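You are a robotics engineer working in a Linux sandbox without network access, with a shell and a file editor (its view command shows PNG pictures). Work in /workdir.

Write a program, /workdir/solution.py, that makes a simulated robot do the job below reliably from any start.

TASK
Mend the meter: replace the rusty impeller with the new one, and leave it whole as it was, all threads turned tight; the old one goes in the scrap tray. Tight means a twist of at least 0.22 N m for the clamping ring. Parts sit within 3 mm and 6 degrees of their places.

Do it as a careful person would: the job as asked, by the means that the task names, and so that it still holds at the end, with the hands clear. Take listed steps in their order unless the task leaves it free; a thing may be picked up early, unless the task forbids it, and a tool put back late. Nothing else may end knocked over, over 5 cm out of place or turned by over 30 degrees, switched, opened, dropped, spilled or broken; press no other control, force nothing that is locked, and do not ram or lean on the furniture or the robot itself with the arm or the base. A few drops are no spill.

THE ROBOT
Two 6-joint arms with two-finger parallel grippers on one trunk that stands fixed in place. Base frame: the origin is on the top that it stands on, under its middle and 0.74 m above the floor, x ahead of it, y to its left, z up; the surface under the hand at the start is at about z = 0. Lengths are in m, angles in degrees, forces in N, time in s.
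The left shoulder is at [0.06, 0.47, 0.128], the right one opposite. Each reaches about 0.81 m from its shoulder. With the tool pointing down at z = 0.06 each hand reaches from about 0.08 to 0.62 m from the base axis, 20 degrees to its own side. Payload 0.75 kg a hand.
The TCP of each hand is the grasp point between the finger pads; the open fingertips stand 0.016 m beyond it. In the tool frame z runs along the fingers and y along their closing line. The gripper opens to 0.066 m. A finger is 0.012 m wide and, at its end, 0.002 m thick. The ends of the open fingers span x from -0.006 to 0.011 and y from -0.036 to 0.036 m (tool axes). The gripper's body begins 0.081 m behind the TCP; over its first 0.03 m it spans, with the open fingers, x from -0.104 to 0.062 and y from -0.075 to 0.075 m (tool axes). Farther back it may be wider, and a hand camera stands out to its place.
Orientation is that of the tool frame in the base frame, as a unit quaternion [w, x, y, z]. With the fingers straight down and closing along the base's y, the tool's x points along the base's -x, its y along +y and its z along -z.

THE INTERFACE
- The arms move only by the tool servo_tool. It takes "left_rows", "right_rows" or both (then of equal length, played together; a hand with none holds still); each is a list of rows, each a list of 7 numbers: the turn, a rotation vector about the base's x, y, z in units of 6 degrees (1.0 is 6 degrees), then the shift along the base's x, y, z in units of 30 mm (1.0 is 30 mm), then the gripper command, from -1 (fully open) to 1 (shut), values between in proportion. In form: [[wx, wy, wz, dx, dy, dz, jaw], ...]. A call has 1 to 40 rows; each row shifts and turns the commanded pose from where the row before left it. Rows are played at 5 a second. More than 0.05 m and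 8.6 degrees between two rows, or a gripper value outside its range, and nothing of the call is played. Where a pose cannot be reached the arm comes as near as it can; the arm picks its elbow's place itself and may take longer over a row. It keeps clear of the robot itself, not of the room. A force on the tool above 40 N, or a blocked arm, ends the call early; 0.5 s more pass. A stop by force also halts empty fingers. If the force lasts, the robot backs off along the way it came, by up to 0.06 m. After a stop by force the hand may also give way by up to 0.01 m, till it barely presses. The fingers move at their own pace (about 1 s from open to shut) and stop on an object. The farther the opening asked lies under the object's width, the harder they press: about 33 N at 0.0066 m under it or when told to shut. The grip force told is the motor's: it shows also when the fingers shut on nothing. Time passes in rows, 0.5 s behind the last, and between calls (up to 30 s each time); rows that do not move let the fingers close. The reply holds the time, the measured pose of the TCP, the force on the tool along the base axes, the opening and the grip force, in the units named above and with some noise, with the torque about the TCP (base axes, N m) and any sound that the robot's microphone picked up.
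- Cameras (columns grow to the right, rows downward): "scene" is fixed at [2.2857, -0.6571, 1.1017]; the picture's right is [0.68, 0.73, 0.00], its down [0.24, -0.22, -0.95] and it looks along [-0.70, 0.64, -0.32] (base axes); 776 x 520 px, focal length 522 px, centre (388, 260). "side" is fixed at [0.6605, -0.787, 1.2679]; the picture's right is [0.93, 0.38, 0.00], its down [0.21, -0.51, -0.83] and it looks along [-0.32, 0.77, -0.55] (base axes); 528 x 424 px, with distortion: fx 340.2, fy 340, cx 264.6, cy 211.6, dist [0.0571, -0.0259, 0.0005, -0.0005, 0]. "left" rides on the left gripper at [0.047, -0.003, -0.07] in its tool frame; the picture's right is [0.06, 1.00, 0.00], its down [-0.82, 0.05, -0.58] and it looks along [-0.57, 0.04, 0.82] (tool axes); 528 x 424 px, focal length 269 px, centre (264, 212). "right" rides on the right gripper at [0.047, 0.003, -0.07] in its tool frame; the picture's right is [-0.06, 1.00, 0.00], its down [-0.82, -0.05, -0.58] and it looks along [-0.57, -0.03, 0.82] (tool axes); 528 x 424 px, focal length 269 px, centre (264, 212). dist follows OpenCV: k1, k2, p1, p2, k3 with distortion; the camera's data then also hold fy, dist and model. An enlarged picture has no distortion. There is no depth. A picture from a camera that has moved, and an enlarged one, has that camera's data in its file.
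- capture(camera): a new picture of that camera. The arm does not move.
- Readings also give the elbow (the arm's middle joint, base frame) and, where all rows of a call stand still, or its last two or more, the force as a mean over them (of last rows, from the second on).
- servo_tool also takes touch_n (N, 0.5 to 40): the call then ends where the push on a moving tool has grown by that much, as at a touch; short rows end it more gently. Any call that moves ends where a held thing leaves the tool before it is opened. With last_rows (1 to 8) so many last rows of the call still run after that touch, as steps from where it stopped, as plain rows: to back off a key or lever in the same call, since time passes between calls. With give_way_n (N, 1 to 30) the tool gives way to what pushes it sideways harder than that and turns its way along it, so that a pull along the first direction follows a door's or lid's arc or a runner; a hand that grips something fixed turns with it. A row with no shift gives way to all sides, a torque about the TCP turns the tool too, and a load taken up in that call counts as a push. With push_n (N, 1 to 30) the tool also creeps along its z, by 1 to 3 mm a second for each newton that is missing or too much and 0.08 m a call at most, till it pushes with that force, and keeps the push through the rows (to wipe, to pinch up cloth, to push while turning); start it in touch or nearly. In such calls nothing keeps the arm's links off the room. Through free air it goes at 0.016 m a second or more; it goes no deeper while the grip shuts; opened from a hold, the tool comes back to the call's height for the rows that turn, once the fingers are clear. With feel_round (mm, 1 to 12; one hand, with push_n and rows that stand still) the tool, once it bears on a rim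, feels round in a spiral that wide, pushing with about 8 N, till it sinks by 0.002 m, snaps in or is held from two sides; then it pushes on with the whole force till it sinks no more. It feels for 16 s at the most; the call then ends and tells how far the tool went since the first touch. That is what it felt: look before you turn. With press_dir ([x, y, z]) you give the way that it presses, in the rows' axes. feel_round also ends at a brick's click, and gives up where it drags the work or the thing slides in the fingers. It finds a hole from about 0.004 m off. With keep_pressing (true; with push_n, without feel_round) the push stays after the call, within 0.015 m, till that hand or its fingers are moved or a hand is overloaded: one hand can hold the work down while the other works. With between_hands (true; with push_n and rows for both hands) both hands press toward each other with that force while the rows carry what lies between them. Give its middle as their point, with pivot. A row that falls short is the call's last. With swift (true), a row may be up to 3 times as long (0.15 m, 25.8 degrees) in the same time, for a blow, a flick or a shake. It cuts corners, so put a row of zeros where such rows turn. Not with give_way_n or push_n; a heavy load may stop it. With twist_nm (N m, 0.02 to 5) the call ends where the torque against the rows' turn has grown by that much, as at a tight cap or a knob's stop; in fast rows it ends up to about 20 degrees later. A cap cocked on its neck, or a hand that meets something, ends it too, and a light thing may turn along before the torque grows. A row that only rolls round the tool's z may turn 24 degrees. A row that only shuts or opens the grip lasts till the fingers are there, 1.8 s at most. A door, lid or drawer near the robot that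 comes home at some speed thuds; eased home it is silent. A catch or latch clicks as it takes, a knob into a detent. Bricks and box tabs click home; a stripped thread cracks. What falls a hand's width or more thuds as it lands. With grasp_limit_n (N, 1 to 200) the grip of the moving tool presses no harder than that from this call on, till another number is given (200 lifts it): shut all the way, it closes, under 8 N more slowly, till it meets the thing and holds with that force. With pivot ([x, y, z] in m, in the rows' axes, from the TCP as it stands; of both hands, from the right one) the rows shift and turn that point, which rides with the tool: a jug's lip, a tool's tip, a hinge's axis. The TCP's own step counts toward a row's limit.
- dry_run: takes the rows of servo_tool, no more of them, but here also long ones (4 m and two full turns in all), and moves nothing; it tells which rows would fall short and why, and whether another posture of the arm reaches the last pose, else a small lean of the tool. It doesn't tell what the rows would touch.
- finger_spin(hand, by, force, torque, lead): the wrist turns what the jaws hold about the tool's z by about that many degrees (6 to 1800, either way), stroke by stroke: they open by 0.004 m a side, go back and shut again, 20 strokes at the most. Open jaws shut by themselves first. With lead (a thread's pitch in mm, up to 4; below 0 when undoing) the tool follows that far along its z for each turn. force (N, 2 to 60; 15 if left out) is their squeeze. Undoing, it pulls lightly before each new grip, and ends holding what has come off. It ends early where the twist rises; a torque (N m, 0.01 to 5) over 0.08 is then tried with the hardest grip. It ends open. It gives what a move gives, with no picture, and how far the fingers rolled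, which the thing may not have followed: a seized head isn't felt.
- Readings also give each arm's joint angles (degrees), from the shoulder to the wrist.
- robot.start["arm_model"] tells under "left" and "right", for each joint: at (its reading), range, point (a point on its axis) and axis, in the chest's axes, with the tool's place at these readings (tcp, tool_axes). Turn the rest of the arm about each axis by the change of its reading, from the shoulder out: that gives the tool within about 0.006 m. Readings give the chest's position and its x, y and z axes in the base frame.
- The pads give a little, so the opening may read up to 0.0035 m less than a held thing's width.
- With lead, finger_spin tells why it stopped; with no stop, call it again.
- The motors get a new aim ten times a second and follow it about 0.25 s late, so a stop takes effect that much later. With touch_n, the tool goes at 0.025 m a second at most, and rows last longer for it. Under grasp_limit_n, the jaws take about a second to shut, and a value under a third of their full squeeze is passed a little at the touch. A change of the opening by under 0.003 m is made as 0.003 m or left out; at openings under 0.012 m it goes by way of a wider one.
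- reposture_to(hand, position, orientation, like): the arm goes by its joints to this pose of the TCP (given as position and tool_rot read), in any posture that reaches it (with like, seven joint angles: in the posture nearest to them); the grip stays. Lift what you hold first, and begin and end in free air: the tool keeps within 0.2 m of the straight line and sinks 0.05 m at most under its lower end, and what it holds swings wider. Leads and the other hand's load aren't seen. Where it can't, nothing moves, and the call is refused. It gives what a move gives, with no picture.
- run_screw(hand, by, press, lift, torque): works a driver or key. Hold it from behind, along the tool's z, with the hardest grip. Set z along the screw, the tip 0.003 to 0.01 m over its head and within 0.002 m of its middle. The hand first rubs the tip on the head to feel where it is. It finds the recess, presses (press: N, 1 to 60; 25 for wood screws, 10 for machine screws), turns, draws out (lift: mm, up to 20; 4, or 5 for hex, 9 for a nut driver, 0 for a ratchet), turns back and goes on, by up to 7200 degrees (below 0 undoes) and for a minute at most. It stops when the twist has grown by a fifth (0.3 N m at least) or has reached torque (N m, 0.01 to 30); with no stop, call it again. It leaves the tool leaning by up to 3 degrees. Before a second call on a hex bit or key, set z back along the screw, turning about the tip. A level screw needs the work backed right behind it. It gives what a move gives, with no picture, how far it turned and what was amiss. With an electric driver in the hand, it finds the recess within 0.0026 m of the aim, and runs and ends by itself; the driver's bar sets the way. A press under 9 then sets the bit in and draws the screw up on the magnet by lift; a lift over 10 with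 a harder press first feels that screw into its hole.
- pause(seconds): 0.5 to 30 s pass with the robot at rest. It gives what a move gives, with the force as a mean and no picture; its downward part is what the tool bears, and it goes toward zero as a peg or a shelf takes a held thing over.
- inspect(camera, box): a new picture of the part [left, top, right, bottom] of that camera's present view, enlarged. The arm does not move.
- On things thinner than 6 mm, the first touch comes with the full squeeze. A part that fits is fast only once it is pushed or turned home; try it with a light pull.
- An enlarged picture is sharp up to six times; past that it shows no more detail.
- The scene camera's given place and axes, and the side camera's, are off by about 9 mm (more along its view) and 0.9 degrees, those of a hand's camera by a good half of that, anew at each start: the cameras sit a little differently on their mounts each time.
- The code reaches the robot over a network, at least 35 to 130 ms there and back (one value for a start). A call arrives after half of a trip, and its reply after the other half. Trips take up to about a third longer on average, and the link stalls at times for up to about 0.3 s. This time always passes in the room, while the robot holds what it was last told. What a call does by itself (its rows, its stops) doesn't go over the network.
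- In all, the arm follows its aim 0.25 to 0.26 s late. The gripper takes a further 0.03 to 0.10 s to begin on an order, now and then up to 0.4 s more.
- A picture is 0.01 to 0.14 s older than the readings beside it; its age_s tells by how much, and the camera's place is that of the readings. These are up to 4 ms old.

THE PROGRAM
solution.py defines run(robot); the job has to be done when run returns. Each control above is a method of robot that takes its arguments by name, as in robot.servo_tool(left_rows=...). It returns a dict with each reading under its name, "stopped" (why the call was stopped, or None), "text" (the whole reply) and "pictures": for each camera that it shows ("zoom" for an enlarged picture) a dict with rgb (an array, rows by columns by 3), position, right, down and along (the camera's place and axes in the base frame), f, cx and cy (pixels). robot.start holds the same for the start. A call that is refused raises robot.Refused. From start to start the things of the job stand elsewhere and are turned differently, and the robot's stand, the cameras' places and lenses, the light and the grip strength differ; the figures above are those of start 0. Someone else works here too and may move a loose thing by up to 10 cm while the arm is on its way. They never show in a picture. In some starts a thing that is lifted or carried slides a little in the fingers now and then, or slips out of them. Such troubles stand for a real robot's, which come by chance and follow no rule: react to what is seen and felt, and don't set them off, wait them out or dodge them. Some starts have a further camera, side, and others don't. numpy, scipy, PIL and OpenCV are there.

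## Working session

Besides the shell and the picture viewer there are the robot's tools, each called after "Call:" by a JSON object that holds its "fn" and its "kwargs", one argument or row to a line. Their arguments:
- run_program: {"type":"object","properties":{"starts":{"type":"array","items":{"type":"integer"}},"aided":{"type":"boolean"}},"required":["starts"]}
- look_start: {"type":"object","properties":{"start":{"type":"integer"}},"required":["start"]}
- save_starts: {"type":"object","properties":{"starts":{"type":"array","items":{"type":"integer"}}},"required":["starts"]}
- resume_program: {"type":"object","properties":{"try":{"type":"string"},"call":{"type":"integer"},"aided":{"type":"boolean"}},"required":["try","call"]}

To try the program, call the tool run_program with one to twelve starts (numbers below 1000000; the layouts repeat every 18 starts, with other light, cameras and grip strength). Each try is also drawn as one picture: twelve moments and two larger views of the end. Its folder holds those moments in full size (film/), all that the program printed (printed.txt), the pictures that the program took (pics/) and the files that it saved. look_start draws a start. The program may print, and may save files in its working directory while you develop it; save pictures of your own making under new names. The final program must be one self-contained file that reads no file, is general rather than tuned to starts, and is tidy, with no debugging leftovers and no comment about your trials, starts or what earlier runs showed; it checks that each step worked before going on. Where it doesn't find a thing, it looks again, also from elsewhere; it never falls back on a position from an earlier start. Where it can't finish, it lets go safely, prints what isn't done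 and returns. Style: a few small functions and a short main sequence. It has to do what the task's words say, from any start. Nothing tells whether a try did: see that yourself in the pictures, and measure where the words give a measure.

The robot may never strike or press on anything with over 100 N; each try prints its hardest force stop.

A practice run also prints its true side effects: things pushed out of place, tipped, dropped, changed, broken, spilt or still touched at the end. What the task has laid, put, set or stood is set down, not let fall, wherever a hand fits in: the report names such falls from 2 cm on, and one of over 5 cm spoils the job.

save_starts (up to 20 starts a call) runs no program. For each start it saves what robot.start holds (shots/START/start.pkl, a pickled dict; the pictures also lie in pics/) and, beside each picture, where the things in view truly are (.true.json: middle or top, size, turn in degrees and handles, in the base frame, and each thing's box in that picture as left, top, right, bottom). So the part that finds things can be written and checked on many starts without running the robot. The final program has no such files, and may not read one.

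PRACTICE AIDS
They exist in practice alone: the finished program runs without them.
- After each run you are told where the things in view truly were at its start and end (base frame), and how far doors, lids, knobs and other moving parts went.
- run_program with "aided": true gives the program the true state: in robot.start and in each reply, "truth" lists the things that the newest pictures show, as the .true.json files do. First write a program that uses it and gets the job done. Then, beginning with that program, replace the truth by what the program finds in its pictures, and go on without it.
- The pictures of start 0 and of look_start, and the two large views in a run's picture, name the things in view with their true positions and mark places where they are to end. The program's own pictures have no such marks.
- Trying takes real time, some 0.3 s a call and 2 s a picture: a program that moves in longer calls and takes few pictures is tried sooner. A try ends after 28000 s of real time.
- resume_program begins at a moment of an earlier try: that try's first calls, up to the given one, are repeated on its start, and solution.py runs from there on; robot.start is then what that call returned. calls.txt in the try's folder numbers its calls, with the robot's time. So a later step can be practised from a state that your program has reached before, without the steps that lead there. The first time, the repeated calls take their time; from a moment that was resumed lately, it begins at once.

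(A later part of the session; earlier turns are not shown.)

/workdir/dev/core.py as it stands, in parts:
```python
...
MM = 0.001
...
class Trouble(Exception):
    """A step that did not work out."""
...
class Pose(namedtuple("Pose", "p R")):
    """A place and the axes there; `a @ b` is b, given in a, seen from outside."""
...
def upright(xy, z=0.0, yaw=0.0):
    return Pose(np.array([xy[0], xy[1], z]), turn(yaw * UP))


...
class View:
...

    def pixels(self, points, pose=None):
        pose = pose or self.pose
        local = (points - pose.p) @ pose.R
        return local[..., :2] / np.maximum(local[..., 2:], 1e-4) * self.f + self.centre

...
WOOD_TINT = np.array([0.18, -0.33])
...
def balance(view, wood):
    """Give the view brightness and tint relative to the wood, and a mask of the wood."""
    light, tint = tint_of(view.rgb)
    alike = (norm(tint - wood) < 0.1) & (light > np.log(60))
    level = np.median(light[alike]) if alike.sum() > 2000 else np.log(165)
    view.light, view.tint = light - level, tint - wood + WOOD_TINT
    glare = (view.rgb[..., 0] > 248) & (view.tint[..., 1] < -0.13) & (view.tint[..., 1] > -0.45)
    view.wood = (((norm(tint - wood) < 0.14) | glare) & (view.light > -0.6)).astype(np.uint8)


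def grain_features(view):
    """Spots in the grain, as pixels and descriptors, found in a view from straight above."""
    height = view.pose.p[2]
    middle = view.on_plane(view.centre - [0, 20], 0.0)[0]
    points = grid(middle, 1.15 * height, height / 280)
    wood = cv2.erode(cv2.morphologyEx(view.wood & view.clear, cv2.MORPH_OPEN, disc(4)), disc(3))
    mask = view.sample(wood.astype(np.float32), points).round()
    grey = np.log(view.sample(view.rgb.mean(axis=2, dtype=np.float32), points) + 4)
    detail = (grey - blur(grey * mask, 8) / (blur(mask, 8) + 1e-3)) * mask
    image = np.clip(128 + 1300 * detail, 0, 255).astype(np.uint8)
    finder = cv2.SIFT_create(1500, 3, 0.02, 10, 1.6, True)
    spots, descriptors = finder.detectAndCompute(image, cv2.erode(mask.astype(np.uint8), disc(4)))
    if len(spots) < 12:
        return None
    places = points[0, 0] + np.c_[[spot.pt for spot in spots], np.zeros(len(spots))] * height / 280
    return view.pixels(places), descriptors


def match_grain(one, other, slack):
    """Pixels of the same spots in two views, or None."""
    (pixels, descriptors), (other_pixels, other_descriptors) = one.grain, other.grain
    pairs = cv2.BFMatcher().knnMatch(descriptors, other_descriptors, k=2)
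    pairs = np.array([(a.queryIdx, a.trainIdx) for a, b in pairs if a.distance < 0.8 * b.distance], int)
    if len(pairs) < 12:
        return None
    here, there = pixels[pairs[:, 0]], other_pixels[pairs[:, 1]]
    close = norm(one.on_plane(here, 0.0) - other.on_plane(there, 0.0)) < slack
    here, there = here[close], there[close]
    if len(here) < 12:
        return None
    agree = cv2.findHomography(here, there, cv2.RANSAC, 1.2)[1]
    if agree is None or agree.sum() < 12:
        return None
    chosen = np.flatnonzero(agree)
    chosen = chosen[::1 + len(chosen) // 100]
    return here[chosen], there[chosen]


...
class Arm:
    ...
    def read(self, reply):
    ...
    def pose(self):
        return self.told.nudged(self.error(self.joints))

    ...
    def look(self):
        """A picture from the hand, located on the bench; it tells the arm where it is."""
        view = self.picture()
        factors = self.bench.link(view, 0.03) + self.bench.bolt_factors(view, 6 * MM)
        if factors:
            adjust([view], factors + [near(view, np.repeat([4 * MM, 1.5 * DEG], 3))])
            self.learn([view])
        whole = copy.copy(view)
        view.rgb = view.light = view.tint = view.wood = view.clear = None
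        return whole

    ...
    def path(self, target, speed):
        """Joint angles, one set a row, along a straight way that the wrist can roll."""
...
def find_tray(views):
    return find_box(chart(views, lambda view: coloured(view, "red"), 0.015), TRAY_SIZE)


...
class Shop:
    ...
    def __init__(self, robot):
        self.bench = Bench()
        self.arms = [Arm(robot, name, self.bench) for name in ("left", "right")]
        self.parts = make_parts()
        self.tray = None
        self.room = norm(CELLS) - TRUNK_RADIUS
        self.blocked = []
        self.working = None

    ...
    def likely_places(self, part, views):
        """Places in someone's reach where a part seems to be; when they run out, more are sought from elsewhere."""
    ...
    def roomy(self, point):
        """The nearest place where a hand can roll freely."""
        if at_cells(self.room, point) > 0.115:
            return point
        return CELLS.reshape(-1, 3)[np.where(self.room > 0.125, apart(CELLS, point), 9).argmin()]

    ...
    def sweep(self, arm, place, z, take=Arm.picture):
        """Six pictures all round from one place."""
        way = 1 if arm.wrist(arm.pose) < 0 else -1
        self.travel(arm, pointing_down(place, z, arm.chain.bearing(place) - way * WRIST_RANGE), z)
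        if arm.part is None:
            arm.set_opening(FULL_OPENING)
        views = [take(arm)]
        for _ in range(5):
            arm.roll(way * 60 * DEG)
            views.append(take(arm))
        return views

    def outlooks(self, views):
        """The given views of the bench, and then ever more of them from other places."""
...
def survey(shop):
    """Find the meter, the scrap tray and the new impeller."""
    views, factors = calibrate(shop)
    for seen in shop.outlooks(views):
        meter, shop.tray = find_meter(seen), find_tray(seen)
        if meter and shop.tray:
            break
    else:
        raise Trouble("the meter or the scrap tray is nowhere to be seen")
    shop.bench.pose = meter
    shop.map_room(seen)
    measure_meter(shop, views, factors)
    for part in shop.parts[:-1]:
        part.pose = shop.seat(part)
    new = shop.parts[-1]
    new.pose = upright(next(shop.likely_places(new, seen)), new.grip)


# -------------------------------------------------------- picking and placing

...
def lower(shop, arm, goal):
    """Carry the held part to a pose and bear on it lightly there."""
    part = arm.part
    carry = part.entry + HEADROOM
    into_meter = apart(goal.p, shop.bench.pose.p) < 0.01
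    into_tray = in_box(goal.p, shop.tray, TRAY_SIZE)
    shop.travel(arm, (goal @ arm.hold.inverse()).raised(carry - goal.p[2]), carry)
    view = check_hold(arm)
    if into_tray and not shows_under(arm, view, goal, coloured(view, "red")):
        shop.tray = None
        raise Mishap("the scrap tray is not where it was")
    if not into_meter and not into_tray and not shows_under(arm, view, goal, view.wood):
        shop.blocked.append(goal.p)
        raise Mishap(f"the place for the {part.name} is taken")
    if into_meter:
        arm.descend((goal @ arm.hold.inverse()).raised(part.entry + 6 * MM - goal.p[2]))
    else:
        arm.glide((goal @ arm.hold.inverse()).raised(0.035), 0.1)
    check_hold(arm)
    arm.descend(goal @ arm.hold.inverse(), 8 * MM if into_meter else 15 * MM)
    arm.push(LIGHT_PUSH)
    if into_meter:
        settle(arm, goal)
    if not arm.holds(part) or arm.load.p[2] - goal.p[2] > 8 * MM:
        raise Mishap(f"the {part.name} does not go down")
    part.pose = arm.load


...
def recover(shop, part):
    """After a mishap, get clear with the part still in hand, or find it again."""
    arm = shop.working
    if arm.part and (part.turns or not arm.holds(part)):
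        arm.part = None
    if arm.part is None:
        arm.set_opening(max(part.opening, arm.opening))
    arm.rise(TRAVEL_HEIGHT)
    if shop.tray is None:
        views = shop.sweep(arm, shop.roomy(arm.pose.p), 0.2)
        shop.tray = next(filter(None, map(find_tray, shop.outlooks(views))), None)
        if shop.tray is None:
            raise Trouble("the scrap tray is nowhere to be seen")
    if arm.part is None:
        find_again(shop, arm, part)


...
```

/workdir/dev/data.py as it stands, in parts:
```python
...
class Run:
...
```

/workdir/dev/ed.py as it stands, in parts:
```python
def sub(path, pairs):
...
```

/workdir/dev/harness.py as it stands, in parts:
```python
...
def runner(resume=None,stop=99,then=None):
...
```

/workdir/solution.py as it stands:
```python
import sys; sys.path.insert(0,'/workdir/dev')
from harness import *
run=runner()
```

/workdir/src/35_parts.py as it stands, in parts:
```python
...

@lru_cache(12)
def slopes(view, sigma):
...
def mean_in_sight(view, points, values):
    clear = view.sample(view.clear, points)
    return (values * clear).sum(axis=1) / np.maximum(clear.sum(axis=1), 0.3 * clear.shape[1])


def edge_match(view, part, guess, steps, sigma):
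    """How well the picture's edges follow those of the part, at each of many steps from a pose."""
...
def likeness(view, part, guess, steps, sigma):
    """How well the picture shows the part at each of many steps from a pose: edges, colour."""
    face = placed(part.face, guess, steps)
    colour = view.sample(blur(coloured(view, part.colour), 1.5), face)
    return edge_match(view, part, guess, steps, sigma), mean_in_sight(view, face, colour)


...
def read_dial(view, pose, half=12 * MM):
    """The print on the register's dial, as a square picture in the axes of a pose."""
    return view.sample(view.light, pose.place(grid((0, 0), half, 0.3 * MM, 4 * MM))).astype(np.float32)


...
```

```bash
cd /workdir && python3 dev/sm.py 059 | cut -c1-190; n=$(grep "XX Mishap the fingers missed" runs/059_start176/log.txt | awk '{print $1}'); sed 's/  */ /g' runs/059_start176/log.txt | awk -v n=$n '$1>=n-14 && $1<=n+4' | cut -c1-170
```

```text
== 059_start176  cpu 119 rss 540
   refit ring |  300 452.8 XX Mishap the fingers missed the ring
   twist (0.12, 0.73) maxFz 10.0 unlocated 0
== 059_start214  cpu 87 rss 377
   twist (0.18, 0.7) maxFz 11.1 unlocated 0
== 059_start215  cpu 88 rss 389
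   twist (0.16, 0.6) maxFz 11.1 unlocated 0
== 059_start216  cpu 87 rss 381
   twist (0.17, 0.8) maxFz 11.3 unlocated 0
== 059_start217  cpu 89 rss 381
   slide refit new  265
   slide refit register  419
   twist (0.14, 0.86) maxFz 14.4 unlocated 0
== 059_start218  cpu 104 rss 435
   refit plate |  272 406.9 NOFIT plate pic 272 [0.01 0.03] step ([ -6.7 198.1 30. ] y135 t0.0) TRUE [-0.006, 0.28, 0.014] tilt 0
   refit plate |  272 406.9 XX Mishap the plate is not where it was
   twist (0.18, 0.99) maxFz 13.0 unlocated 0
== 059_start219  cpu 86 rss 386
   twist (0.14, 0.76) maxFz 13.1 unlocated 0
== 059_start220  cpu 88 rss 385
   twist (0.12, 0.55) maxFz 10.5 unlocated 0
== 059_start221  cpu 98 rss 388
   twist (0.15, 0.6) maxFz 9.8 unlocated 0
== 059_start222  cpu 88 rss 391
   lay_aside register |  80 113.0 FIT register pic 80 [0.36 0.39 0.53 0.6 ] step [ 0.3 -0.2 -4. 3. -2.5 147. ] err [-4.4 -3.8 -0.2] tilt 2.6/3 yaw 87/86.0
   slide refit new  252
   twist (0.18, 0.93) maxFz 13.5 unlocated 0
== 059_start223  cpu 95 rss 385
   slide refit new  265
   slide refit ring  335
   twist (0.15, 0.8) maxFz 11.3 unlocated 0
== 059_start224  cpu 86 rss 376
   twist (0.24, 0.67) maxFz 8.6 unlocated 0
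 286 431.8 set_opening r 0.066 p[ 109. -244.3 130.6] wr-62 F[ 0.1 2. -2.9] T0.13 w65.8
 287 432.6 glide r miss [-0.7 -1.7 -1.8 0.1 0.2 0. ] p[ 108.3 -245.9 148.2] wr-63 F[-0.9 -0.5 -5.6] T-0.06 w65.8
 288 438.4 glide r miss [ 2.8 1.6 1.6 -0.8 -0.4 -0.6] p[-132.6 -146.8 151.6] wr72 F[ 3.9 -8. -3.1] T-0.12 w65.8
 289 439.8 glide r miss [-1.2 -1.2 -0.6 -0.3 -0.2 0.4] p[-136.7 -149.6 78.4] wr72 F[-0.2 2.2 2.2] T0.03 w65.8
 290 439.8 look 290 [ 0.1 -0.6 -0.2 -0. -0. -0. ] 
 290 439.8 FIT ring pic 290 [0.56 0.56] step [-0. -0. 0. 0. 0. 0.] err [-1.5 -1.4 0. ] tilt 0.0/0 yaw -32/-36.0
 291 442.3 glide r miss [-0.9 1.2 0.7 0.1 0.1 0.2] p[-136.4 -147.2 64.3] wr72 F[-1.4 0.8 3.6] T-0.02 w65.8
 292 443.2 glide r miss [ 0.4 -0.3 0.3 0.1 0.1 0.2] p[-135.1 -148.7 56.9] wr72 F[-2.5 0.6 4. ] T-0.02 w65.8
 293 444.2 glide r miss [ 0.5 0.3 -0.1 0.1 0. 0.2] p[-135. -148.1 52.9] wr72 F[-0.4 0.8 3.7] T0.09 w65.8
 294 445.2 glide r miss [ 0.6 -0.1 0.1 0.2 0.1 -0. ] p[-134.9 -148.5 49.1] wr72 F[0.3 2.4 3.6] T0.12 w65.8
 295 445.2 look 295 [ 0.2 0.3 0.2 -0. 0. 0. ] 
 295 445.2 FIT ring pic 295 [0.53 0.53] step [0. 0.1 0. 0. 0. 0. ] err [-1.5 -1.3 0. ] tilt 0.0/0 yaw -32/-36.0
 296 447.7 glide r miss [ 0.1 0.2 0.9 0.2 0.1 -0.2] p[-135.3 -148.1 35.3] wr72 F[0. 3.4 2.7] T0.14 w65.8
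 297 448.7 glide r miss [-0.4 0.4 -0.7 0.3 0.3 -0.1] p[-135.8 -147.9 26.5] wr72 F[-0.6 3.2 3.5] T-0.06 w65.8
 298 450.0 glide r miss [ 0.3 0.5 -0.4 0.3 0. -0.1] p[-135.1 -147.8 22.4] wr72 F[0.4 1.6 4. ] T0.08 w65.8
 299 451.0 glide r miss [-0.1 0.1 0.2 0.6 0.2 -0.1] p[-135.5 -148.2 19.2] wr72 F[-1.1 1.5 2.8] T-0.06 w65.8
 300 452.8 set_opening r 0 p[-135.6 -149.5 17.9] wr72 F[-0.2 0.8 2.3] T-0.1 w0.0
 300 452.8 XX Mishap the fingers missed the ring
 300 452.8 PRINT Trying again: the fingers missed the ring
 300 452.8 recover ring
 301 454.6 set_opening r 0.066 p[-135.7 -149.8 17.7] wr72 F[0.2 0.4 1.3] T-0.1 w66.0
 302 455.8 glide r miss [ 0.1 -0.3 0.2 -0. 0.1 0.1] p[-135.7 -150.1 37.8] wr72 F[-0.7 -0.7 -5.1] T-0.09 w66.0
 303 457.4 glide r miss [-1.8 2. -1.3 0.5 0.3 0. ] p[-137.5 -147.8 148.7] wr72 F[ 0.2 -0.5 -5.7] T-0.07 w66.0
 303 457.4 find_again right ring
 303 457.4 search right ring
 303 457.4 sweep right 0.2
 304 458.6 glide r miss [ 0.1 -0.5 1.1 -0.1 -0. 0. ] p[-137.4 -148.3 169.7] wr72 F[-1.9 0. -4.3] T-0.09 w66.0
```

```bash
cd /workdir && cat dev/build.py && python3 dev/build.py sol && cp solution.py dev/sol_060.py && rm -rf dev/src_060 && cp -r src dev/src_060 && wc -l solution.py && awk 'length>120' solution.py && grep -nE "truth|open\(|pickle|/workdir|import |print\(|#" solution.py && python3 - <<'E'
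import ast,re,collections
s=open('/workdir/solution.py').read(); t=ast.parse(s)
names=[n.name for n in ast.walk(t) if isinstance(n,(ast.FunctionDef,ast.ClassDef))]+[x.id for n in t.body if isinstance(n,ast.Assign) for tg in n.targets for x in ast.walk(tg) if isinstance(x,ast.Name)]
print('unused:',[n for n in names if len(re.findall(r'\b'+n+r'\b',s))<2])
print('longest:',sorted([(n.end_lineno-n.lineno+1,n.name) for n in ast.walk(t) if isinstance(n,ast.FunctionDef)])[-6:])
E
```

```text
import glob,sys
src='\n\n\n'.join(open(f).read().strip('\n') for f in sorted(glob.glob('/workdir/src/*.py')))
open('/workdir/dev/core.py','w').write(src.rstrip()+'\n')
if 'sol' in sys.argv: open('/workdir/solution.py','w').write(src.rstrip()+'\n')
1595 solution.py
9:import copy
10:from collections import namedtuple
11:from functools import lru_cache
13:import cv2
14:import numpy as np
15:from scipy.optimize import least_squares
16:from scipy.spatial.transform import Rotation
31:# ------------------------------------------------------------------ geometry
106:# ------------------------------------------------------------------ pictures
163:# ------------------------------------------------ the fingers in their camera
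234:# ----------------------------------------------------- the bench and its grain
392:# ------------------------------------------------------------------ the parts
603:# ------------------------------------------------------------------- the arms
850:# ------------------------------------------------------- what is where on the bench
1151:# -------------------------------------------------------- picking and placing
1275:# ----------------------------------------------------- the ring and the hood
1366:# ------------------------------------------------- parts that are lost or fallen
1468:# -------------------------------------------------------------------- the job
1541:            print("Trying again:", mishap)
1572:            print("The hands are not yet clear:", trouble)
1591:        print("The meter is mended.")
1594:        print(f"Stopped: {trouble}. Still to do: {', '.join(undone)}.")
unused: ['__matmul__']
longest: [(20, 'find_bolts'), (22, 'make_parts'), (23, 'sightings'), (24, 'measure_meter'), (26, 'calibrate_mount'), (26, 'lower')]
```

```bash
cd /workdir/dev && python3 - <<'E'
from ed import *
sub('50_survey.py',[('''        self.tray = None
''','''        self.tray, self.tray_moved = None, False
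''')])
sub('60_handling.py',[('''        shop.tray = None
''','''        shop.tray_moved = True
''')])
sub('70_main.py',[(('''    if shop.tray is None:
        views =''','''    if arm.part is None:
        find_again'''),'''    if shop.tray_moved:
        find_tray_again(shop, arm)
''')])
s=open('../src/65_fallen.py').read().rstrip('\n')
s+='''


def find_tray_again(shop, arm):
    for views in shop.outlooks(shop.sweep(arm, shop.roomy(arm.pose.p), 0.2)):
        tray = find_tray(views)
        if tray:
            shop.tray, shop.tray_moved = tray, False
            return
    raise Trouble("the scrap tray is nowhere to be seen")
'''
open('../src/65_fallen.py','w').write(s)
E
cd .. && python3 dev/build.py && grep -n -A16 "^def recover" dev/core.py && grep CKPT runs/059_start224/log.txt runs/059_start220/log.txt | grep "CKPT 4"
cat > solution.py <<'E'
import sys; sys.path.insert(0,'/workdir/dev')
from harness import *
real=core.scrap
def scrap(shop,part):
    shop.tray_moved=False; shop.tray=Pose(shop.tray.p+[-0.02,0.085,0],shop.tray.R); real(shop,part)
core.scrap=scrap
run=runner('059_start224/ck4',5)
E
```

```text
1508:def recover(shop, part):
1509-    """After a mishap, get clear with the part still in hand, or find it again."""
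1510-    arm = shop.working
1511-    if arm.part and (part.turns or not arm.holds(part)):
1512-        arm.part = None
1513-    if arm.part is None:
1514-        arm.set_opening(max(part.opening, arm.opening))
1515-    arm.rise(TRAVEL_HEIGHT)
1516-    if shop.tray_moved:
1517-        find_tray_again(shop, arm)
1518-    if arm.part is None:
1519-        find_again(shop, arm, part)
1520-
1521-
1522-def move(shop, part, goal):
1523-    """Take a part to its goal, or else to where the other arm can reach it; whether it got there."""
1524-    high = [upright(pose.p, part.entry + HEADROOM) for pose in (part.pose, goal)]
runs/059_start224/log.txt: 182  300.3  CKPT 4 182
runs/059_start220/log.txt: 185  295.3  CKPT 4 185
```

Call:
{"fn": "resume_program", "kwargs": {
  "try": "059_start224",
  "call": 182,
  "aided": true
}}

```text
start 224: the program ran to its end; ended at 379 s after 54 calls; force stops 0; side effects: none; picture: runs/060_start224/film.png
truly, at the start (base frame, m): new impeller middle [0.146, -0.039, 0.025], turned -76.0 degrees; meter register middle [0.18, -0.244, 0.087], turned -45.0 degrees; meter hood middle [0.18, -0.244, 0.077], turned -45.0 degrees; scrap top [0.438, -0.184, 0.004], turned -45.0 degrees; scrap tray middle [0.438, -0.184, 0.015], turned -45.0 degrees
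truly, at the end (base frame, m): new impeller middle [0.146, -0.039, 0.025], turned -76.0 degrees; sealing plate middle [0.427, -0.344, 0.014], turned -45.0 degrees; meter register middle [-0.012, -0.215, 0.013], turned -45.0 degrees; clamping ring middle [0.316, -0.383, 0.008], turned -121.0 degrees; meter hood middle [0.275, -0.126, 0.027], turned -45.0 degrees; rusty impeller middle [0.437, -0.19, 0.029], turned -46.0 degrees; scrap top [0.438, -0.184, 0.004], turned -45.0 degrees; scrap tray middle [0.438, -0.184, 0.015], turned -45.0 degrees
Trying again: the scrap tray is not where it was
The meter is mended.
```

```bash
cd /workdir && python3 dev/build.py sol && cp solution.py dev/sol_061.py && rm -rf dev/src_060 dev/sol_060.py dev/src_061 && cp -r src dev/src_061 && wc -l solution.py && awk 'length>120' solution.py; grep -cE "truth|open\(|pickle|/workdir|harness" solution.py; python3 -c "import ast;ast.parse(open('solution.py').read())" && md5sum solution.py && ls runs | grep -E "start(5[0-9][0-9])$"
```

```text
1601 solution.py
0
4d1f5069fa4214a9607d19d585209ffa  solution.py
```

Call:
{"fn": "run_program", "kwargs": {
  "starts": [500,501,502,503,504,505,506,507,508,509,510,511],
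  "aided": false
}}

```text
start 500: the program ran to its end; ended at 848 s after 483 calls; force stops 0; side effects: none; picture: runs/061_start500/film.png
truly, at the start (base frame, m): new impeller middle [0.136, -0.109, 0.025], turned -7.0 degrees; meter register middle [0.11, -0.244, 0.087], turned -45.0 degrees; meter hood middle [0.11, -0.244, 0.077], turned -45.0 degrees; scrap top [0.368, -0.184, 0.004], turned -45.0 degrees; scrap tray middle [0.368, -0.184, 0.015], turned -45.0 degrees
truly, at the end (base frame, m): new impeller middle [0.11, -0.244, 0.053], turned -6.0 degrees; meter register middle [0.109, -0.244, 0.087], turned -45.0 degrees; meter hood middle [0.11, -0.244, 0.077], turned -45.0 degrees; rusty impeller middle [0.37, -0.187, 0.029], turned -45.0 degrees; scrap top [0.368, -0.184, 0.004], turned -45.0 degrees; scrap tray middle [0.368, -0.184, 0.015], turned -45.0 degrees
Trying again: the hood is not where it was
The meter is mended.

start 501: the program ran to its end; ended at 776 s after 461 calls; force stops 0; side effects: none; picture: runs/061_start501/film.png
truly, at the start (base frame, m): new impeller middle [0.095, 0.03, 0.025], turned -147.0 degrees; meter register middle [0.245, 0.0, 0.087], turned 90.0 degrees; meter hood middle [0.245, 0.0, 0.077], turned 90.0 degrees; scrap top [0.02, 0.14, 0.004], turned 90.0 degrees; scrap tray middle [0.02, 0.14, 0.015], turned 90.0 degrees
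truly, at the end (base frame, m): new impeller middle [0.244, 0.0, 0.053], turned -147.0 degrees; sealing plate middle [0.245, 0.0, 0.07], turned 90.0 degrees; meter register middle [0.245, 0.001, 0.087], turned 90.0 degrees; meter hood middle [0.245, 0.0, 0.077], turned 90.0 degrees; rusty impeller middle [0.011, 0.139, 0.029], turned 89.0 degrees; scrap top [0.02, 0.14, 0.004], turned 90.0 degrees
The meter is mended.

start 502: the program did not end by itself; ended at 476 s after 321 calls; force stops 0; side effects: wm ring is still touched; picture: runs/061_start502/film.png
truly, at the start (base frame, m): new impeller middle [0.039, -0.191, 0.025], turned 97.0 degrees; meter register middle [0.245, 0.0, 0.087], turned 90.0 degrees; meter hood middle [0.245, 0.0, 0.077], turned 90.0 degrees; scrap top [0.02, 0.14, 0.004], turned 90.0 degrees; scrap tray middle [0.02, 0.14, 0.015], turned 90.0 degrees
truly, at the end (base frame, m): new impeller middle [0.245, 0.001, 0.053], turned 97.0 degrees; sealing plate middle [0.245, 0.0, 0.07], turned 90.0 degrees; meter register middle [0.242, 0.193, 0.013], turned 89.0 degrees; clamping ring middle [0.245, 0.0, 0.071], turned -161.0 degrees; meter hood middle [0.373, 0.138, 0.027], turned 89.0 degrees; scrap top [0.02, 0.14, 0.004], turned 90.0 degrees; scrap tray middle [0.02, 0.14, 0.015], turned 90.0 degrees; water meter leaflet middle [-0.18, 0.031, 0.133], turned 88.0 degrees

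start 503: the program ran to its end; ended at 800 s after 442 calls; force stops 0; side effects: none; picture: runs/061_start503/film.png
truly, at the start (base frame, m): new impeller middle [0.255, 0.152, 0.025], turned 21.0 degrees; meter register middle [0.11, 0.244, 0.087], turned -135.0 degrees; meter hood middle [0.11, 0.244, 0.077], turned -135.0 degrees; scrap top [0.17, -0.014, 0.004], turned -135.0 degrees
truly, at the end (base frame, m): new impeller middle [0.11, 0.244, 0.053], turned 22.0 degrees; meter register middle [0.11, 0.244, 0.087], turned -134.0 degrees; meter hood middle [0.11, 0.244, 0.077], turned -135.0 degrees; rusty impeller middle [0.165, -0.016, 0.029], turned -135.0 degrees; scrap top [0.17, -0.014, 0.004], turned -135.0 degrees
The meter is mended.

start 504: the program ran to its end; ended at 820 s after 489 calls; force stops 0; side effects: none; picture: runs/061_start504/film.png
truly, at the start (base frame, m): new impeller middle [0.141, -0.167, 0.025], turned 99.0 degrees; meter register middle [0.245, 0.0, 0.087], turned 90.0 degrees; meter hood middle [0.245, 0.0, 0.077], turned 90.0 degrees; scrap tray middle [0.02, 0.14, 0.015], turned 90.0 degrees
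truly, at the end (base frame, m): meter register middle [0.245, 0.001, 0.087], turned 90.0 degrees; meter hood middle [0.245, 0.0, 0.077], turned 93.0 degrees; rusty impeller middle [0.012, 0.14, 0.029], turned 90.0 degrees; scrap top [0.02, 0.14, 0.004], turned 90.0 degrees
Trying again: the plate is not where it was
The meter is mended.

start 505: the program did not end by itself; ended at 437 s after 298 calls; force stops 0; side effects: none; picture: runs/061_start505/film.png
truly, at the start (base frame, m): new impeller middle [0.129, -0.061, 0.025], turned -60.0 degrees; meter register middle [0.245, 0.0, 0.087], turned 90.0 degrees; meter hood middle [0.245, 0.0, 0.077], turned 90.0 degrees; scrap top [0.02, 0.14, 0.004], turned 90.0 degrees; scrap tray middle [0.02, 0.14, 0.015], turned 90.0 degrees
truly, at the end (base frame, m): new impeller middle [0.245, -0.001, 0.053], turned -60.0 degrees; sealing plate middle [0.245, 0.0, 0.07], turned 91.0 degrees; meter register middle [0.243, -0.192, 0.013], turned 90.0 degrees; clamping ring middle [0.128, -0.179, 0.008], turned 64.0 degrees; meter hood middle [0.373, -0.131, 0.027], turned 90.0 degrees; rusty impeller middle [0.027, 0.139, 0.029], turned 90.0 degrees; scrap top [0.02, 0.14, 0.004], turned 90.0 degrees; water meter leaflet middle [-0.163, -0.094, 0.133], turned 88.0 degrees; scrap tray middle [0.02, 0.14, 0.015], turned 90.0 degrees

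start 506: the program ran to its end; ended at 806 s after 456 calls; force stops 0; side effects: none; picture: runs/061_start506/film.png
truly, at the start (base frame, m): new impeller middle [0.15, -0.16, 0.025], turned 50.0 degrees; meter register middle [0.244, 0.032, 0.087], turned 135.0 degrees; meter hood middle [0.244, 0.032, 0.077], turned 135.0 degrees; scrap top [0.151, -0.028, 0.004], turned 135.0 degrees; scrap tray middle [0.151, -0.028, 0.015], turned 135.0 degrees
truly, at the end (base frame, m): meter register middle [0.244, 0.031, 0.087], turned 135.0 degrees; meter hood middle [0.244, 0.032, 0.077], turned 134.0 degrees; rusty impeller middle [0.15, -0.024, 0.029], turned 136.0 degrees; scrap top [0.151, -0.028, 0.004], turned 135.0 degrees
The meter is mended.

start 507: the program ran to its end; ended at 745 s after 451 calls; force stops 0; side effects: none; picture: runs/061_start507/film.png
truly, at the start (base frame, m): new impeller middle [0.149, -0.082, 0.025], turned 137.0 degrees; meter register middle [0.245, 0.0, 0.087], turned 90.0 degrees; meter hood middle [0.245, 0.0, 0.077], turned 90.0 degrees; scrap top [0.02, 0.14, 0.004], turned 90.0 degrees; scrap tray middle [0.02, 0.14, 0.015], turned 90.0 degrees
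truly, at the end (base frame, m): new impeller middle [0.245, 0.001, 0.053], turned 136.0 degrees; meter register middle [0.245, 0.0, 0.087], turned 90.0 degrees; meter hood middle [0.245, 0.0, 0.077], turned 91.0 degrees; rusty impeller middle [0.027, 0.144, 0.029], turned 90.0 degrees; scrap top [0.02, 0.14, 0.004], turned 90.0 degrees
The meter is mended.

start 508: the program ran to its end; ended at 784 s after 452 calls; force stops 0; side effects: none; picture: runs/061_start508/film.png
truly, at the start (base frame, m): new impeller middle [0.123, -0.055, 0.025], turned 176.0 degrees; meter register middle [0.245, 0.0, 0.087], turned 90.0 degrees; meter hood middle [0.245, 0.0, 0.077], turned 90.0 degrees; scrap top [0.02, 0.14, 0.004], turned 90.0 degrees; scrap tray middle [0.02, 0.14, 0.015], turned 90.0 degrees
truly, at the end (base frame, m): new impeller middle [0.244, 0.0, 0.053], turned -177.0 degrees; meter register middle [0.245, 0.0, 0.087], turned 91.0 degrees; meter hood middle [0.245, 0.0, 0.077], turned 91.0 degrees; rusty impeller middle [0.022, 0.146, 0.029], turned 90.0 degrees; scrap top [0.02, 0.14, 0.004], turned 90.0 degrees
The meter is mended.

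start 509: the program ran to its end; ended at 807 s after 483 calls; force stops 0; side effects: none; picture: runs/061_start509/film.png
truly, at the start (base frame, m): new impeller middle [0.067, -0.067, 0.025], turned 90.0 degrees; meter register middle [0.173, -0.103, 0.087], turned 45.0 degrees; meter hood middle [0.173, -0.103, 0.077], turned 45.0 degrees; scrap top [0.113, 0.156, 0.004], turned 45.0 degrees
truly, at the end (base frame, m): meter register middle [0.174, -0.103, 0.087], turned 45.0 degrees; meter hood middle [0.173, -0.103, 0.077], turned 45.0 degrees; rusty impeller middle [0.114, 0.156, 0.029], turned 45.0 degrees; scrap top [0.113, 0.156, 0.004], turned 45.0 degrees
The meter is mended.

start 510: the program ran to its end; ended at 728 s after 453 calls; force stops 0; side effects: none; picture: runs/061_start510/film.png
truly, at the start (base frame, m): new impeller middle [0.124, -0.029, 0.025], turned 13.0 degrees; meter register middle [0.245, 0.05, 0.087], turned 90.0 degrees; meter hood middle [0.245, 0.05, 0.077], turned 90.0 degrees; scrap top [0.02, 0.19, 0.004], turned 90.0 degrees; scrap tray middle [0.02, 0.19, 0.015], turned 90.0 degrees
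truly, at the end (base frame, m): new impeller middle [0.245, 0.049, 0.053], turned 14.0 degrees; meter register middle [0.245, 0.049, 0.087], turned 90.0 degrees; meter hood middle [0.245, 0.05, 0.077], turned 89.0 degrees; rusty impeller middle [0.013, 0.191, 0.029], turned 91.0 degrees; scrap top [0.02, 0.19, 0.004], turned 90.0 degrees
The meter is mended.

start 511: the program ran to its end; ended at 761 s after 452 calls; force stops 0; side effects: none; picture: runs/061_start511/film.png
truly, at the start (base frame, m): meter register middle [0.245, 0.0, 0.087], turned 90.0 degrees; meter hood middle [0.245, 0.0, 0.077], turned 90.0 degrees; scrap top [0.02, 0.14, 0.004], turned 90.0 degrees; scrap tray middle [0.02, 0.14, 0.015], turned 90.0 degrees
truly, at the end (base frame, m): meter register middle [0.246, 0.0, 0.087], turned 91.0 degrees; meter hood middle [0.245, 0.0, 0.077], turned 91.0 degrees; rusty impeller middle [0.011, 0.14, 0.029], turned 90.0 degrees; scrap top [0.02, 0.14, 0.004], turned 90.0 degrees
The meter is mended.
```

```bash
cd /workdir && for s in 502 505 501 503; do echo "== $s"; ls -la --time-style=full-iso runs/061_start$s | awk '{print $5,$7,$9}' | tr '\n' ';'; echo; cat runs/061_start$s/printed.txt | tail -5; tail -3 runs/061_start$s/calls.txt; ls runs/061_start$s/pics | wc -l; done; free -m; df -h /workdir /tmp | cat; cat /sys/fs/cgroup/memory.max /sys/fs/cgroup/memory.peak /sys/fs/cgroup/memory.events 2>/dev/null; dmesg 2>/dev/null | tail -5; ps aux --sort=-rss | head -8 | cut -c1-170
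```

```text
== 502
  ;4096 19:30:33.678170953 .;12288 19:15:21.526132480 ..;7036 00:00:00.000000000 calls.txt;4096 19:30:33.478170944 film;1269105 00:00:00.000000000 film.png;4096 19:30:07.266169839 pics;0 19:15:21.439522565 printed.txt;71978 19:15:21.121870607 solution.py;
319 474.3 s servo_tool
320 475.9 s servo_tool
321 475.9 s capture
112
== 505
  ;4096 19:26:36.394502320 .;12288 19:15:21.526132480 ..;6519 00:00:00.000000000 calls.txt;4096 19:26:35.054160888 film;1338576 00:00:00.000000000 film.png;4096 19:26:16.954160125 pics;0 19:14:23.839514186 printed.txt;71978 19:14:23.528871544 solution.py;
296 436.0 s servo_tool
297 437.4 s servo_tool
298 437.4 s capture
104
== 501
  ;4096 19:35:19.254182998 .;12288 19:15:21.526132480 ..;10208 00:00:00.000000000 calls.txt;4096 19:35:19.022182988 film;1471596 00:00:00.000000000 film.png;4096 19:34:49.102181726 pics;21 19:34:50.506181785 printed.txt;71978 19:14:23.228236199 solution.py;
The meter is mended.
459 771.1 s servo_tool
460 774.7 s servo_tool
461 775.7 s servo_tool
144
== 503
  ;4096 19:36:23.766185719 .;12288 19:15:21.526132480 ..;9779 00:00:00.000000000 calls.txt;4096 19:36:23.718185717 film;1489259 00:00:00.000000000 film.png;4096 19:35:53.602184447 pics;21 19:35:55.134184511 printed.txt;71978 19:14:50.320792067 solution.py;
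The meter is mended.
440 795.8 s servo_tool
441 799.2 s servo_tool
442 800.2 s servo_tool
142
               total        used        free      shared  buff/cache   available
Mem:            3984         393        2770          13        1068        3591
Swap:              0           0           0
Filesystem      Size  Used Avail Use% Mounted on
/dev/vda        252G   57G   25G  70% /
/dev/vda        252G   57G   25G  70% /
USER       PID %CPU %MEM    VSZ   RSS TTY      STAT START   TIME COMMAND
root         1  0.6  0.3  67432 14312 ?        S<Ll 05:33   5:41 /process_api --firecracker-init --addr 0.0.0.0:2024 --max-ws-buffer-size 32768 --block-local-connections 
agent    16907  0.0  0.1   7112  4232 ?        R    19:38   0:00 ps aux --sort=-rss
agent    16909  0.0  0.0   7696  3364 ?        S    19:38   0:00 cut -c1-170
agent      433  0.0  0.0   6016  3280 ?        Ss   05:33   0:00 bash /dev/fd/3
agent    16865  0.0  0.0   6016  3272 ?        S    19:38   0:00 bash /dev/fd/3
agent    16908  0.0  0.0   7696  3268 ?        S    19:38   0:00 head -8
```

```bash
cd /workdir/dev && python3 - <<'E'
from ed import *
sub('20_view.py',[('''    def pixels(self, points, pose=None):''','''    def drop_images(self):
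        """Free the memory of a view that is kept only for its pose and its grain."""
        self.rgb = self.light = self.tint = self.wood = self.clear = None

    def pixels(self, points, pose=None):''')])
sub('30_bench.py',[('view.light, view.tint = light - level, tint - wood + WOOD_TINT','view.light, view.tint = np.float32(light - level), np.float32(tint - wood + WOOD_TINT)'),
('return view.pixels(places), descriptors','return view.pixels(places), np.uint8(descriptors)'),
('knnMatch(descriptors, other_descriptors, k=2)','knnMatch(np.float32(descriptors), np.float32(other_descriptors), k=2)')])
sub('35_parts.py',[('@lru_cache(12)','@lru_cache(4)'),
('''    return edge_match(view, part, guess, steps, sigma), mean_in_sight(view, face, colour)
''','''    edges = [edge_match(view, part, guess, steps[i:i + 200], sigma) for i in range(0, len(steps), 200)]
    return np.concatenate(edges), mean_in_sight(view, face, colour)
'''),
('4 * MM))).astype(np.float32)','4 * MM)))')])
sub('40_arm.py',[('        view.rgb = view.light = view.tint = view.wood = view.clear = None\n','        view.drop_images()\n')])
sub('50_survey.py',[('''    new.pose = upright(next(shop.likely_places(new, seen)), new.grip)
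''','''    new.pose = upright(next(shop.likely_places(new, seen)), new.grip)
    for view in shop.arms[0].views + shop.arms[1].views:
        view.drop_images()
''')])
E
cd .. && python3 dev/build.py && cd dev && python3 mem.py && python3 - <<'E'
from data import *
r=Run('059_start224'); v=r.view(list(r.views)[3])
import core
f=cv2.SIFT_create(1500, 3, 0.02, 10, 1.6, True); k,d=f.detectAndCompute(v.rgb[...,1].copy(),None); print(np.abs(d-np.uint8(d)).max())
print(read_dial(v,upright((0,0))).dtype)
E
```

```text
start                        rss 10 anon 3 peak 10
numpy                        rss 27 anon 12 peak 27
cv2                          rss 43 anon 16 peak 43
Rotation                     rss 77 anon 36 peak 77
optimize                     rss 89 anon 41 peak 89
run                          rss 100 anon 52 peak 102
14 views                     rss 168 anon 115 peak 168
{'rgb': ('uint8', 655), 'clear': ('uint8', 218), 'light': ('float32', 874), 'tint': ('float32', 1749), 'wood': ('uint8', 218)}
link                         rss 178 anon 122 peak 271
4.2519157110000005 164489.14285714287
find                         rss 189 anon 131 peak 271
fits                         rss 216 anon 158 peak 271
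17.315037397 [ 0.4432 -0.1835  0.0913] 2
0.0
float32
```

Call:
{"fn": "run_program", "kwargs": {
  "starts": [502,505,512,513,514,515,516,517,518,519,520,521],
  "aided": false
}}

```text
start 502: the program ran to its end; ended at 847 s after 533 calls; force stops 0; side effects: none; picture: runs/062_start502/film.png
truly, at the start (base frame, m): new impeller middle [0.039, -0.191, 0.025], turned 97.0 degrees; meter register middle [0.245, 0.0, 0.087], turned 90.0 degrees; meter hood middle [0.245, 0.0, 0.077], turned 90.0 degrees; scrap top [0.02, 0.14, 0.004], turned 90.0 degrees; scrap tray middle [0.02, 0.14, 0.015], turned 90.0 degrees
truly, at the end (base frame, m): new impeller middle [0.245, 0.001, 0.053], turned 97.0 degrees; meter register middle [0.245, -0.001, 0.087], turned 89.0 degrees; meter hood middle [0.245, 0.0, 0.077], turned 87.0 degrees; scrap top [0.02, 0.14, 0.004], turned 90.0 degrees
Trying again: the ring is not where it was
Trying again: stopped in row 4 (left hand): the held thing left the tool
The meter is mended.

start 505: the program ran to its end; ended at 702 s after 455 calls; force stops 0; side effects: none; picture: runs/062_start505/film.png
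truly, at the start (base frame, m): new impeller middle [0.129, -0.061, 0.025], turned -60.0 degrees; meter register middle [0.245, 0.0, 0.087], turned 90.0 degrees; meter hood middle [0.245, 0.0, 0.077], turned 90.0 degrees; scrap top [0.02, 0.14, 0.004], turned 90.0 degrees; scrap tray middle [0.02, 0.14, 0.015], turned 90.0 degrees
truly, at the end (base frame, m): new impeller middle [0.246, -0.001, 0.053], turned -60.0 degrees; meter register middle [0.246, 0.0, 0.087], turned 90.0 degrees; meter hood middle [0.245, 0.0, 0.077], turned 90.0 degrees; rusty impeller middle [0.015, 0.141, 0.029], turned 90.0 degrees; scrap top [0.02, 0.14, 0.004], turned 90.0 degrees
The meter is mended.

start 512: the program ran to its end; ended at 717 s after 445 calls; force stops 0; side effects: none; picture: runs/062_start512/film.png
truly, at the start (base frame, m): new impeller middle [0.146, -0.039, 0.025], turned -76.0 degrees; meter register middle [0.18, -0.244, 0.087], turned -45.0 degrees; meter hood middle [0.18, -0.244, 0.077], turned -45.0 degrees; scrap top [0.438, -0.184, 0.004], turned -45.0 degrees; scrap tray middle [0.438, -0.184, 0.015], turned -45.0 degrees
truly, at the end (base frame, m): new impeller middle [0.18, -0.244, 0.053], turned -75.0 degrees; meter register middle [0.181, -0.243, 0.087], turned -45.0 degrees; meter hood middle [0.18, -0.244, 0.077], turned -44.0 degrees; rusty impeller middle [0.439, -0.186, 0.029], turned -45.0 degrees; scrap top [0.438, -0.184, 0.004], turned -45.0 degrees; scrap tray middle [0.438, -0.184, 0.015], turned -45.0 degrees
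The meter is mended.

start 513: the program ran to its end; ended at 707 s after 454 calls; force stops 0; side effects: none; picture: runs/062_start513/film.png
truly, at the start (base frame, m): new impeller middle [0.025, -0.224, 0.025], turned -89.0 degrees; meter register middle [0.245, 0.0, 0.087], turned 90.0 degrees; meter hood middle [0.245, 0.0, 0.077], turned 90.0 degrees; scrap top [0.02, 0.14, 0.004], turned 90.0 degrees; scrap tray middle [0.02, 0.14, 0.015], turned 90.0 degrees
truly, at the end (base frame, m): new impeller middle [0.246, 0.0, 0.053], turned -88.0 degrees; meter register middle [0.245, 0.0, 0.087], turned 90.0 degrees; meter hood middle [0.245, 0.0, 0.077], turned 90.0 degrees; rusty impeller middle [0.014, 0.142, 0.029], turned 90.0 degrees; scrap top [0.02, 0.14, 0.004], turned 90.0 degrees
The meter is mended.

start 514: the program ran to its end; ended at 678 s after 438 calls; force stops 0; side effects: none; picture: runs/062_start514/film.png
truly, at the start (base frame, m): new impeller middle [0.366, 0.035, 0.025], turned -153.0 degrees; meter register middle [0.245, 0.05, 0.087], turned 90.0 degrees; meter hood middle [0.245, 0.05, 0.077], turned 90.0 degrees; scrap top [0.02, 0.19, 0.004], turned 90.0 degrees; scrap tray middle [0.02, 0.19, 0.015], turned 90.0 degrees
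truly, at the end (base frame, m): meter register middle [0.246, 0.05, 0.087], turned 90.0 degrees; meter hood middle [0.245, 0.05, 0.077], turned 90.0 degrees; rusty impeller middle [0.012, 0.189, 0.029], turned 90.0 degrees; scrap top [0.02, 0.19, 0.004], turned 90.0 degrees
The meter is mended.

start 515: the program ran to its end; ended at 736 s after 487 calls; force stops 0; side effects: none; picture: runs/062_start515/film.png
truly, at the start (base frame, m): new impeller middle [0.117, 0.008, 0.025], turned 20.0 degrees; meter hood middle [0.173, -0.103, 0.077], turned 45.0 degrees; scrap top [0.113, 0.156, 0.004], turned 45.0 degrees
truly, at the end (base frame, m): new impeller middle [0.174, -0.102, 0.053], turned 20.0 degrees; meter hood middle [0.173, -0.103, 0.077], turned 45.0 degrees; rusty impeller middle [0.112, 0.154, 0.029], turned 44.0 degrees; scrap top [0.113, 0.156, 0.004], turned 45.0 degrees
The meter is mended.

start 516: the program ran to its end; ended at 787 s after 491 calls; force stops 0; side effects: none; picture: runs/062_start516/film.png
truly, at the start (base frame, m): new impeller middle [0.126, -0.04, 0.025], turned 89.0 degrees; meter hood middle [0.18, -0.244, 0.077], turned -45.0 degrees; scrap top [0.438, -0.184, 0.004], turned -45.0 degrees; scrap tray middle [0.438, -0.184, 0.015], turned -45.0 degrees; water meter leaflet middle [0.513, -0.009, 0.133], turned -46.0 degrees
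truly, at the end (base frame, m): new impeller middle [0.18, -0.242, 0.053], turned 89.0 degrees; meter hood middle [0.18, -0.244, 0.077], turned -44.0 degrees; rusty impeller middle [0.441, -0.185, 0.029], turned -46.0 degrees; scrap top [0.438, -0.184, 0.004], turned -45.0 degrees; scrap tray middle [0.438, -0.184, 0.015], turned -45.0 degrees
Trying again: the plate is not where it was
The meter is mended.

start 517: the program ran to its end; ended at 677 s after 447 calls; force stops 0; side effects: none; picture: runs/062_start517/film.png
truly, at the start (base frame, m): new impeller middle [0.31, 0.193, 0.025], turned -112.0 degrees; meter register middle [0.18, 0.244, 0.087], turned -135.0 degrees; meter hood middle [0.18, 0.244, 0.077], turned -135.0 degrees; scrap top [0.24, -0.014, 0.004], turned -135.0 degrees
truly, at the end (base frame, m): new impeller middle [0.181, 0.242, 0.053], turned -112.0 degrees; meter register middle [0.181, 0.243, 0.087], turned -135.0 degrees; meter hood middle [0.18, 0.244, 0.077], turned -135.0 degrees; rusty impeller middle [0.242, -0.015, 0.029], turned -135.0 degrees; scrap top [0.24, -0.014, 0.004], turned -135.0 degrees
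The meter is mended.

start 518: the program ran to its end; ended at 699 s after 447 calls; force stops 0; side effects: none; picture: runs/062_start518/film.png
truly, at the start (base frame, m): new impeller middle [0.136, -0.109, 0.025], turned -7.0 degrees; meter register middle [0.11, -0.244, 0.087], turned -45.0 degrees; meter hood middle [0.11, -0.244, 0.077], turned -45.0 degrees; scrap top [0.368, -0.184, 0.004], turned -45.0 degrees; scrap tray middle [0.368, -0.184, 0.015], turned -45.0 degrees; water meter leaflet middle [0.412, 0.032, 0.133], turned -41.0 degrees
truly, at the end (base frame, m): new impeller middle [0.111, -0.244, 0.053], turned -7.0 degrees; meter register middle [0.11, -0.244, 0.087], turned -46.0 degrees; meter hood middle [0.11, -0.244, 0.077], turned -45.0 degrees; rusty impeller middle [0.368, -0.184, 0.029], turned -45.0 degrees; scrap top [0.368, -0.184, 0.004], turned -45.0 degrees; scrap tray middle [0.368, -0.184, 0.015], turned -45.0 degrees
The meter is mended.

start 519: the program ran to its end; ended at 862 s after 542 calls; force stops 0; side effects: none; picture: runs/062_start519/film.png
truly, at the start (base frame, m): new impeller middle [0.095, 0.03, 0.025], turned -147.0 degrees; meter register middle [0.245, 0.0, 0.087], turned 90.0 degrees; meter hood middle [0.245, 0.0, 0.077], turned 90.0 degrees; scrap tray middle [0.02, 0.14, 0.015], turned 90.0 degrees
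truly, at the end (base frame, m): sealing plate middle [0.245, 0.0, 0.07], turned 90.0 degrees; clamping ring middle [0.245, 0.0, 0.066], turned -175.0 degrees; meter hood middle [0.245, 0.0, 0.077], turned 90.0 degrees; rusty impeller middle [0.013, 0.141, 0.029], turned 87.0 degrees; scrap top [0.02, 0.14, 0.004], turned 90.0 degrees
Trying again: stopped in row 4 (right hand): the held thing left the tool
Trying again: the ring is not where it was
The meter is mended.

start 520: the program ran to its end; ended at 726 s after 449 calls; force stops 0; side effects: none; picture: runs/062_start520/film.png
truly, at the start (base frame, m): new impeller middle [0.039, -0.191, 0.025], turned 97.0 degrees; meter register middle [0.245, 0.0, 0.087], turned 90.0 degrees; meter hood middle [0.245, 0.0, 0.077], turned 90.0 degrees; scrap top [0.02, 0.14, 0.004], turned 90.0 degrees; scrap tray middle [0.02, 0.14, 0.015], turned 90.0 degrees
truly, at the end (base frame, m): new impeller middle [0.245, 0.001, 0.053], turned 97.0 degrees; meter register middle [0.245, -0.001, 0.087], turned 89.0 degrees; meter hood middle [0.245, 0.0, 0.077], turned 89.0 degrees; rusty impeller middle [0.011, 0.142, 0.029], turned 90.0 degrees; scrap top [0.02, 0.14, 0.004], turned 90.0 degrees
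The meter is mended.

start 521: the program ran to its end; ended at 694 s after 447 calls; force stops 0; side effects: none; picture: runs/062_start521/film.png
truly, at the start (base frame, m): new impeller middle [0.255, 0.152, 0.025], turned 21.0 degrees; meter register middle [0.11, 0.244, 0.087], turned -135.0 degrees; meter hood middle [0.11, 0.244, 0.077], turned -135.0 degrees; scrap top [0.17, -0.014, 0.004], turned -135.0 degrees
truly, at the end (base frame, m): new impeller middle [0.11, 0.244, 0.053], turned 21.0 degrees; meter register middle [0.11, 0.243, 0.087], turned -134.0 degrees; meter hood middle [0.11, 0.244, 0.077], turned -134.0 degrees; rusty impeller middle [0.166, -0.013, 0.029], turned -135.0 degrees; scrap top [0.17, -0.014, 0.004], turned -135.0 degrees
The meter is mended.
```

```bash
cd /workdir && md5sum solution.py dev/sol_062.py && ls runs | tail -15 && ls runs/062_start502 runs/062_start502/film
```

```text
40b357ca578ae9676d7655058297e5f4  solution.py
40b357ca578ae9676d7655058297e5f4  dev/sol_062.py
061_start509
061_start510
061_start511
062_start502
062_start505
062_start512
062_start513
062_start514
062_start515
062_start516
062_start517
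062_start518
062_start519
062_start520
062_start521
runs/062_start502:
calls.txt
film
film.png
pics
printed.txt
solution.py

runs/062_start502/film:
00_0s.png
01_26s.png
02_68s.png
03_90s.png
04_113s.png
05_178s.png
06_240s.png
07_336s.png
08_417s.png
09_544s.png
10_777s.png
11_847s.png
```

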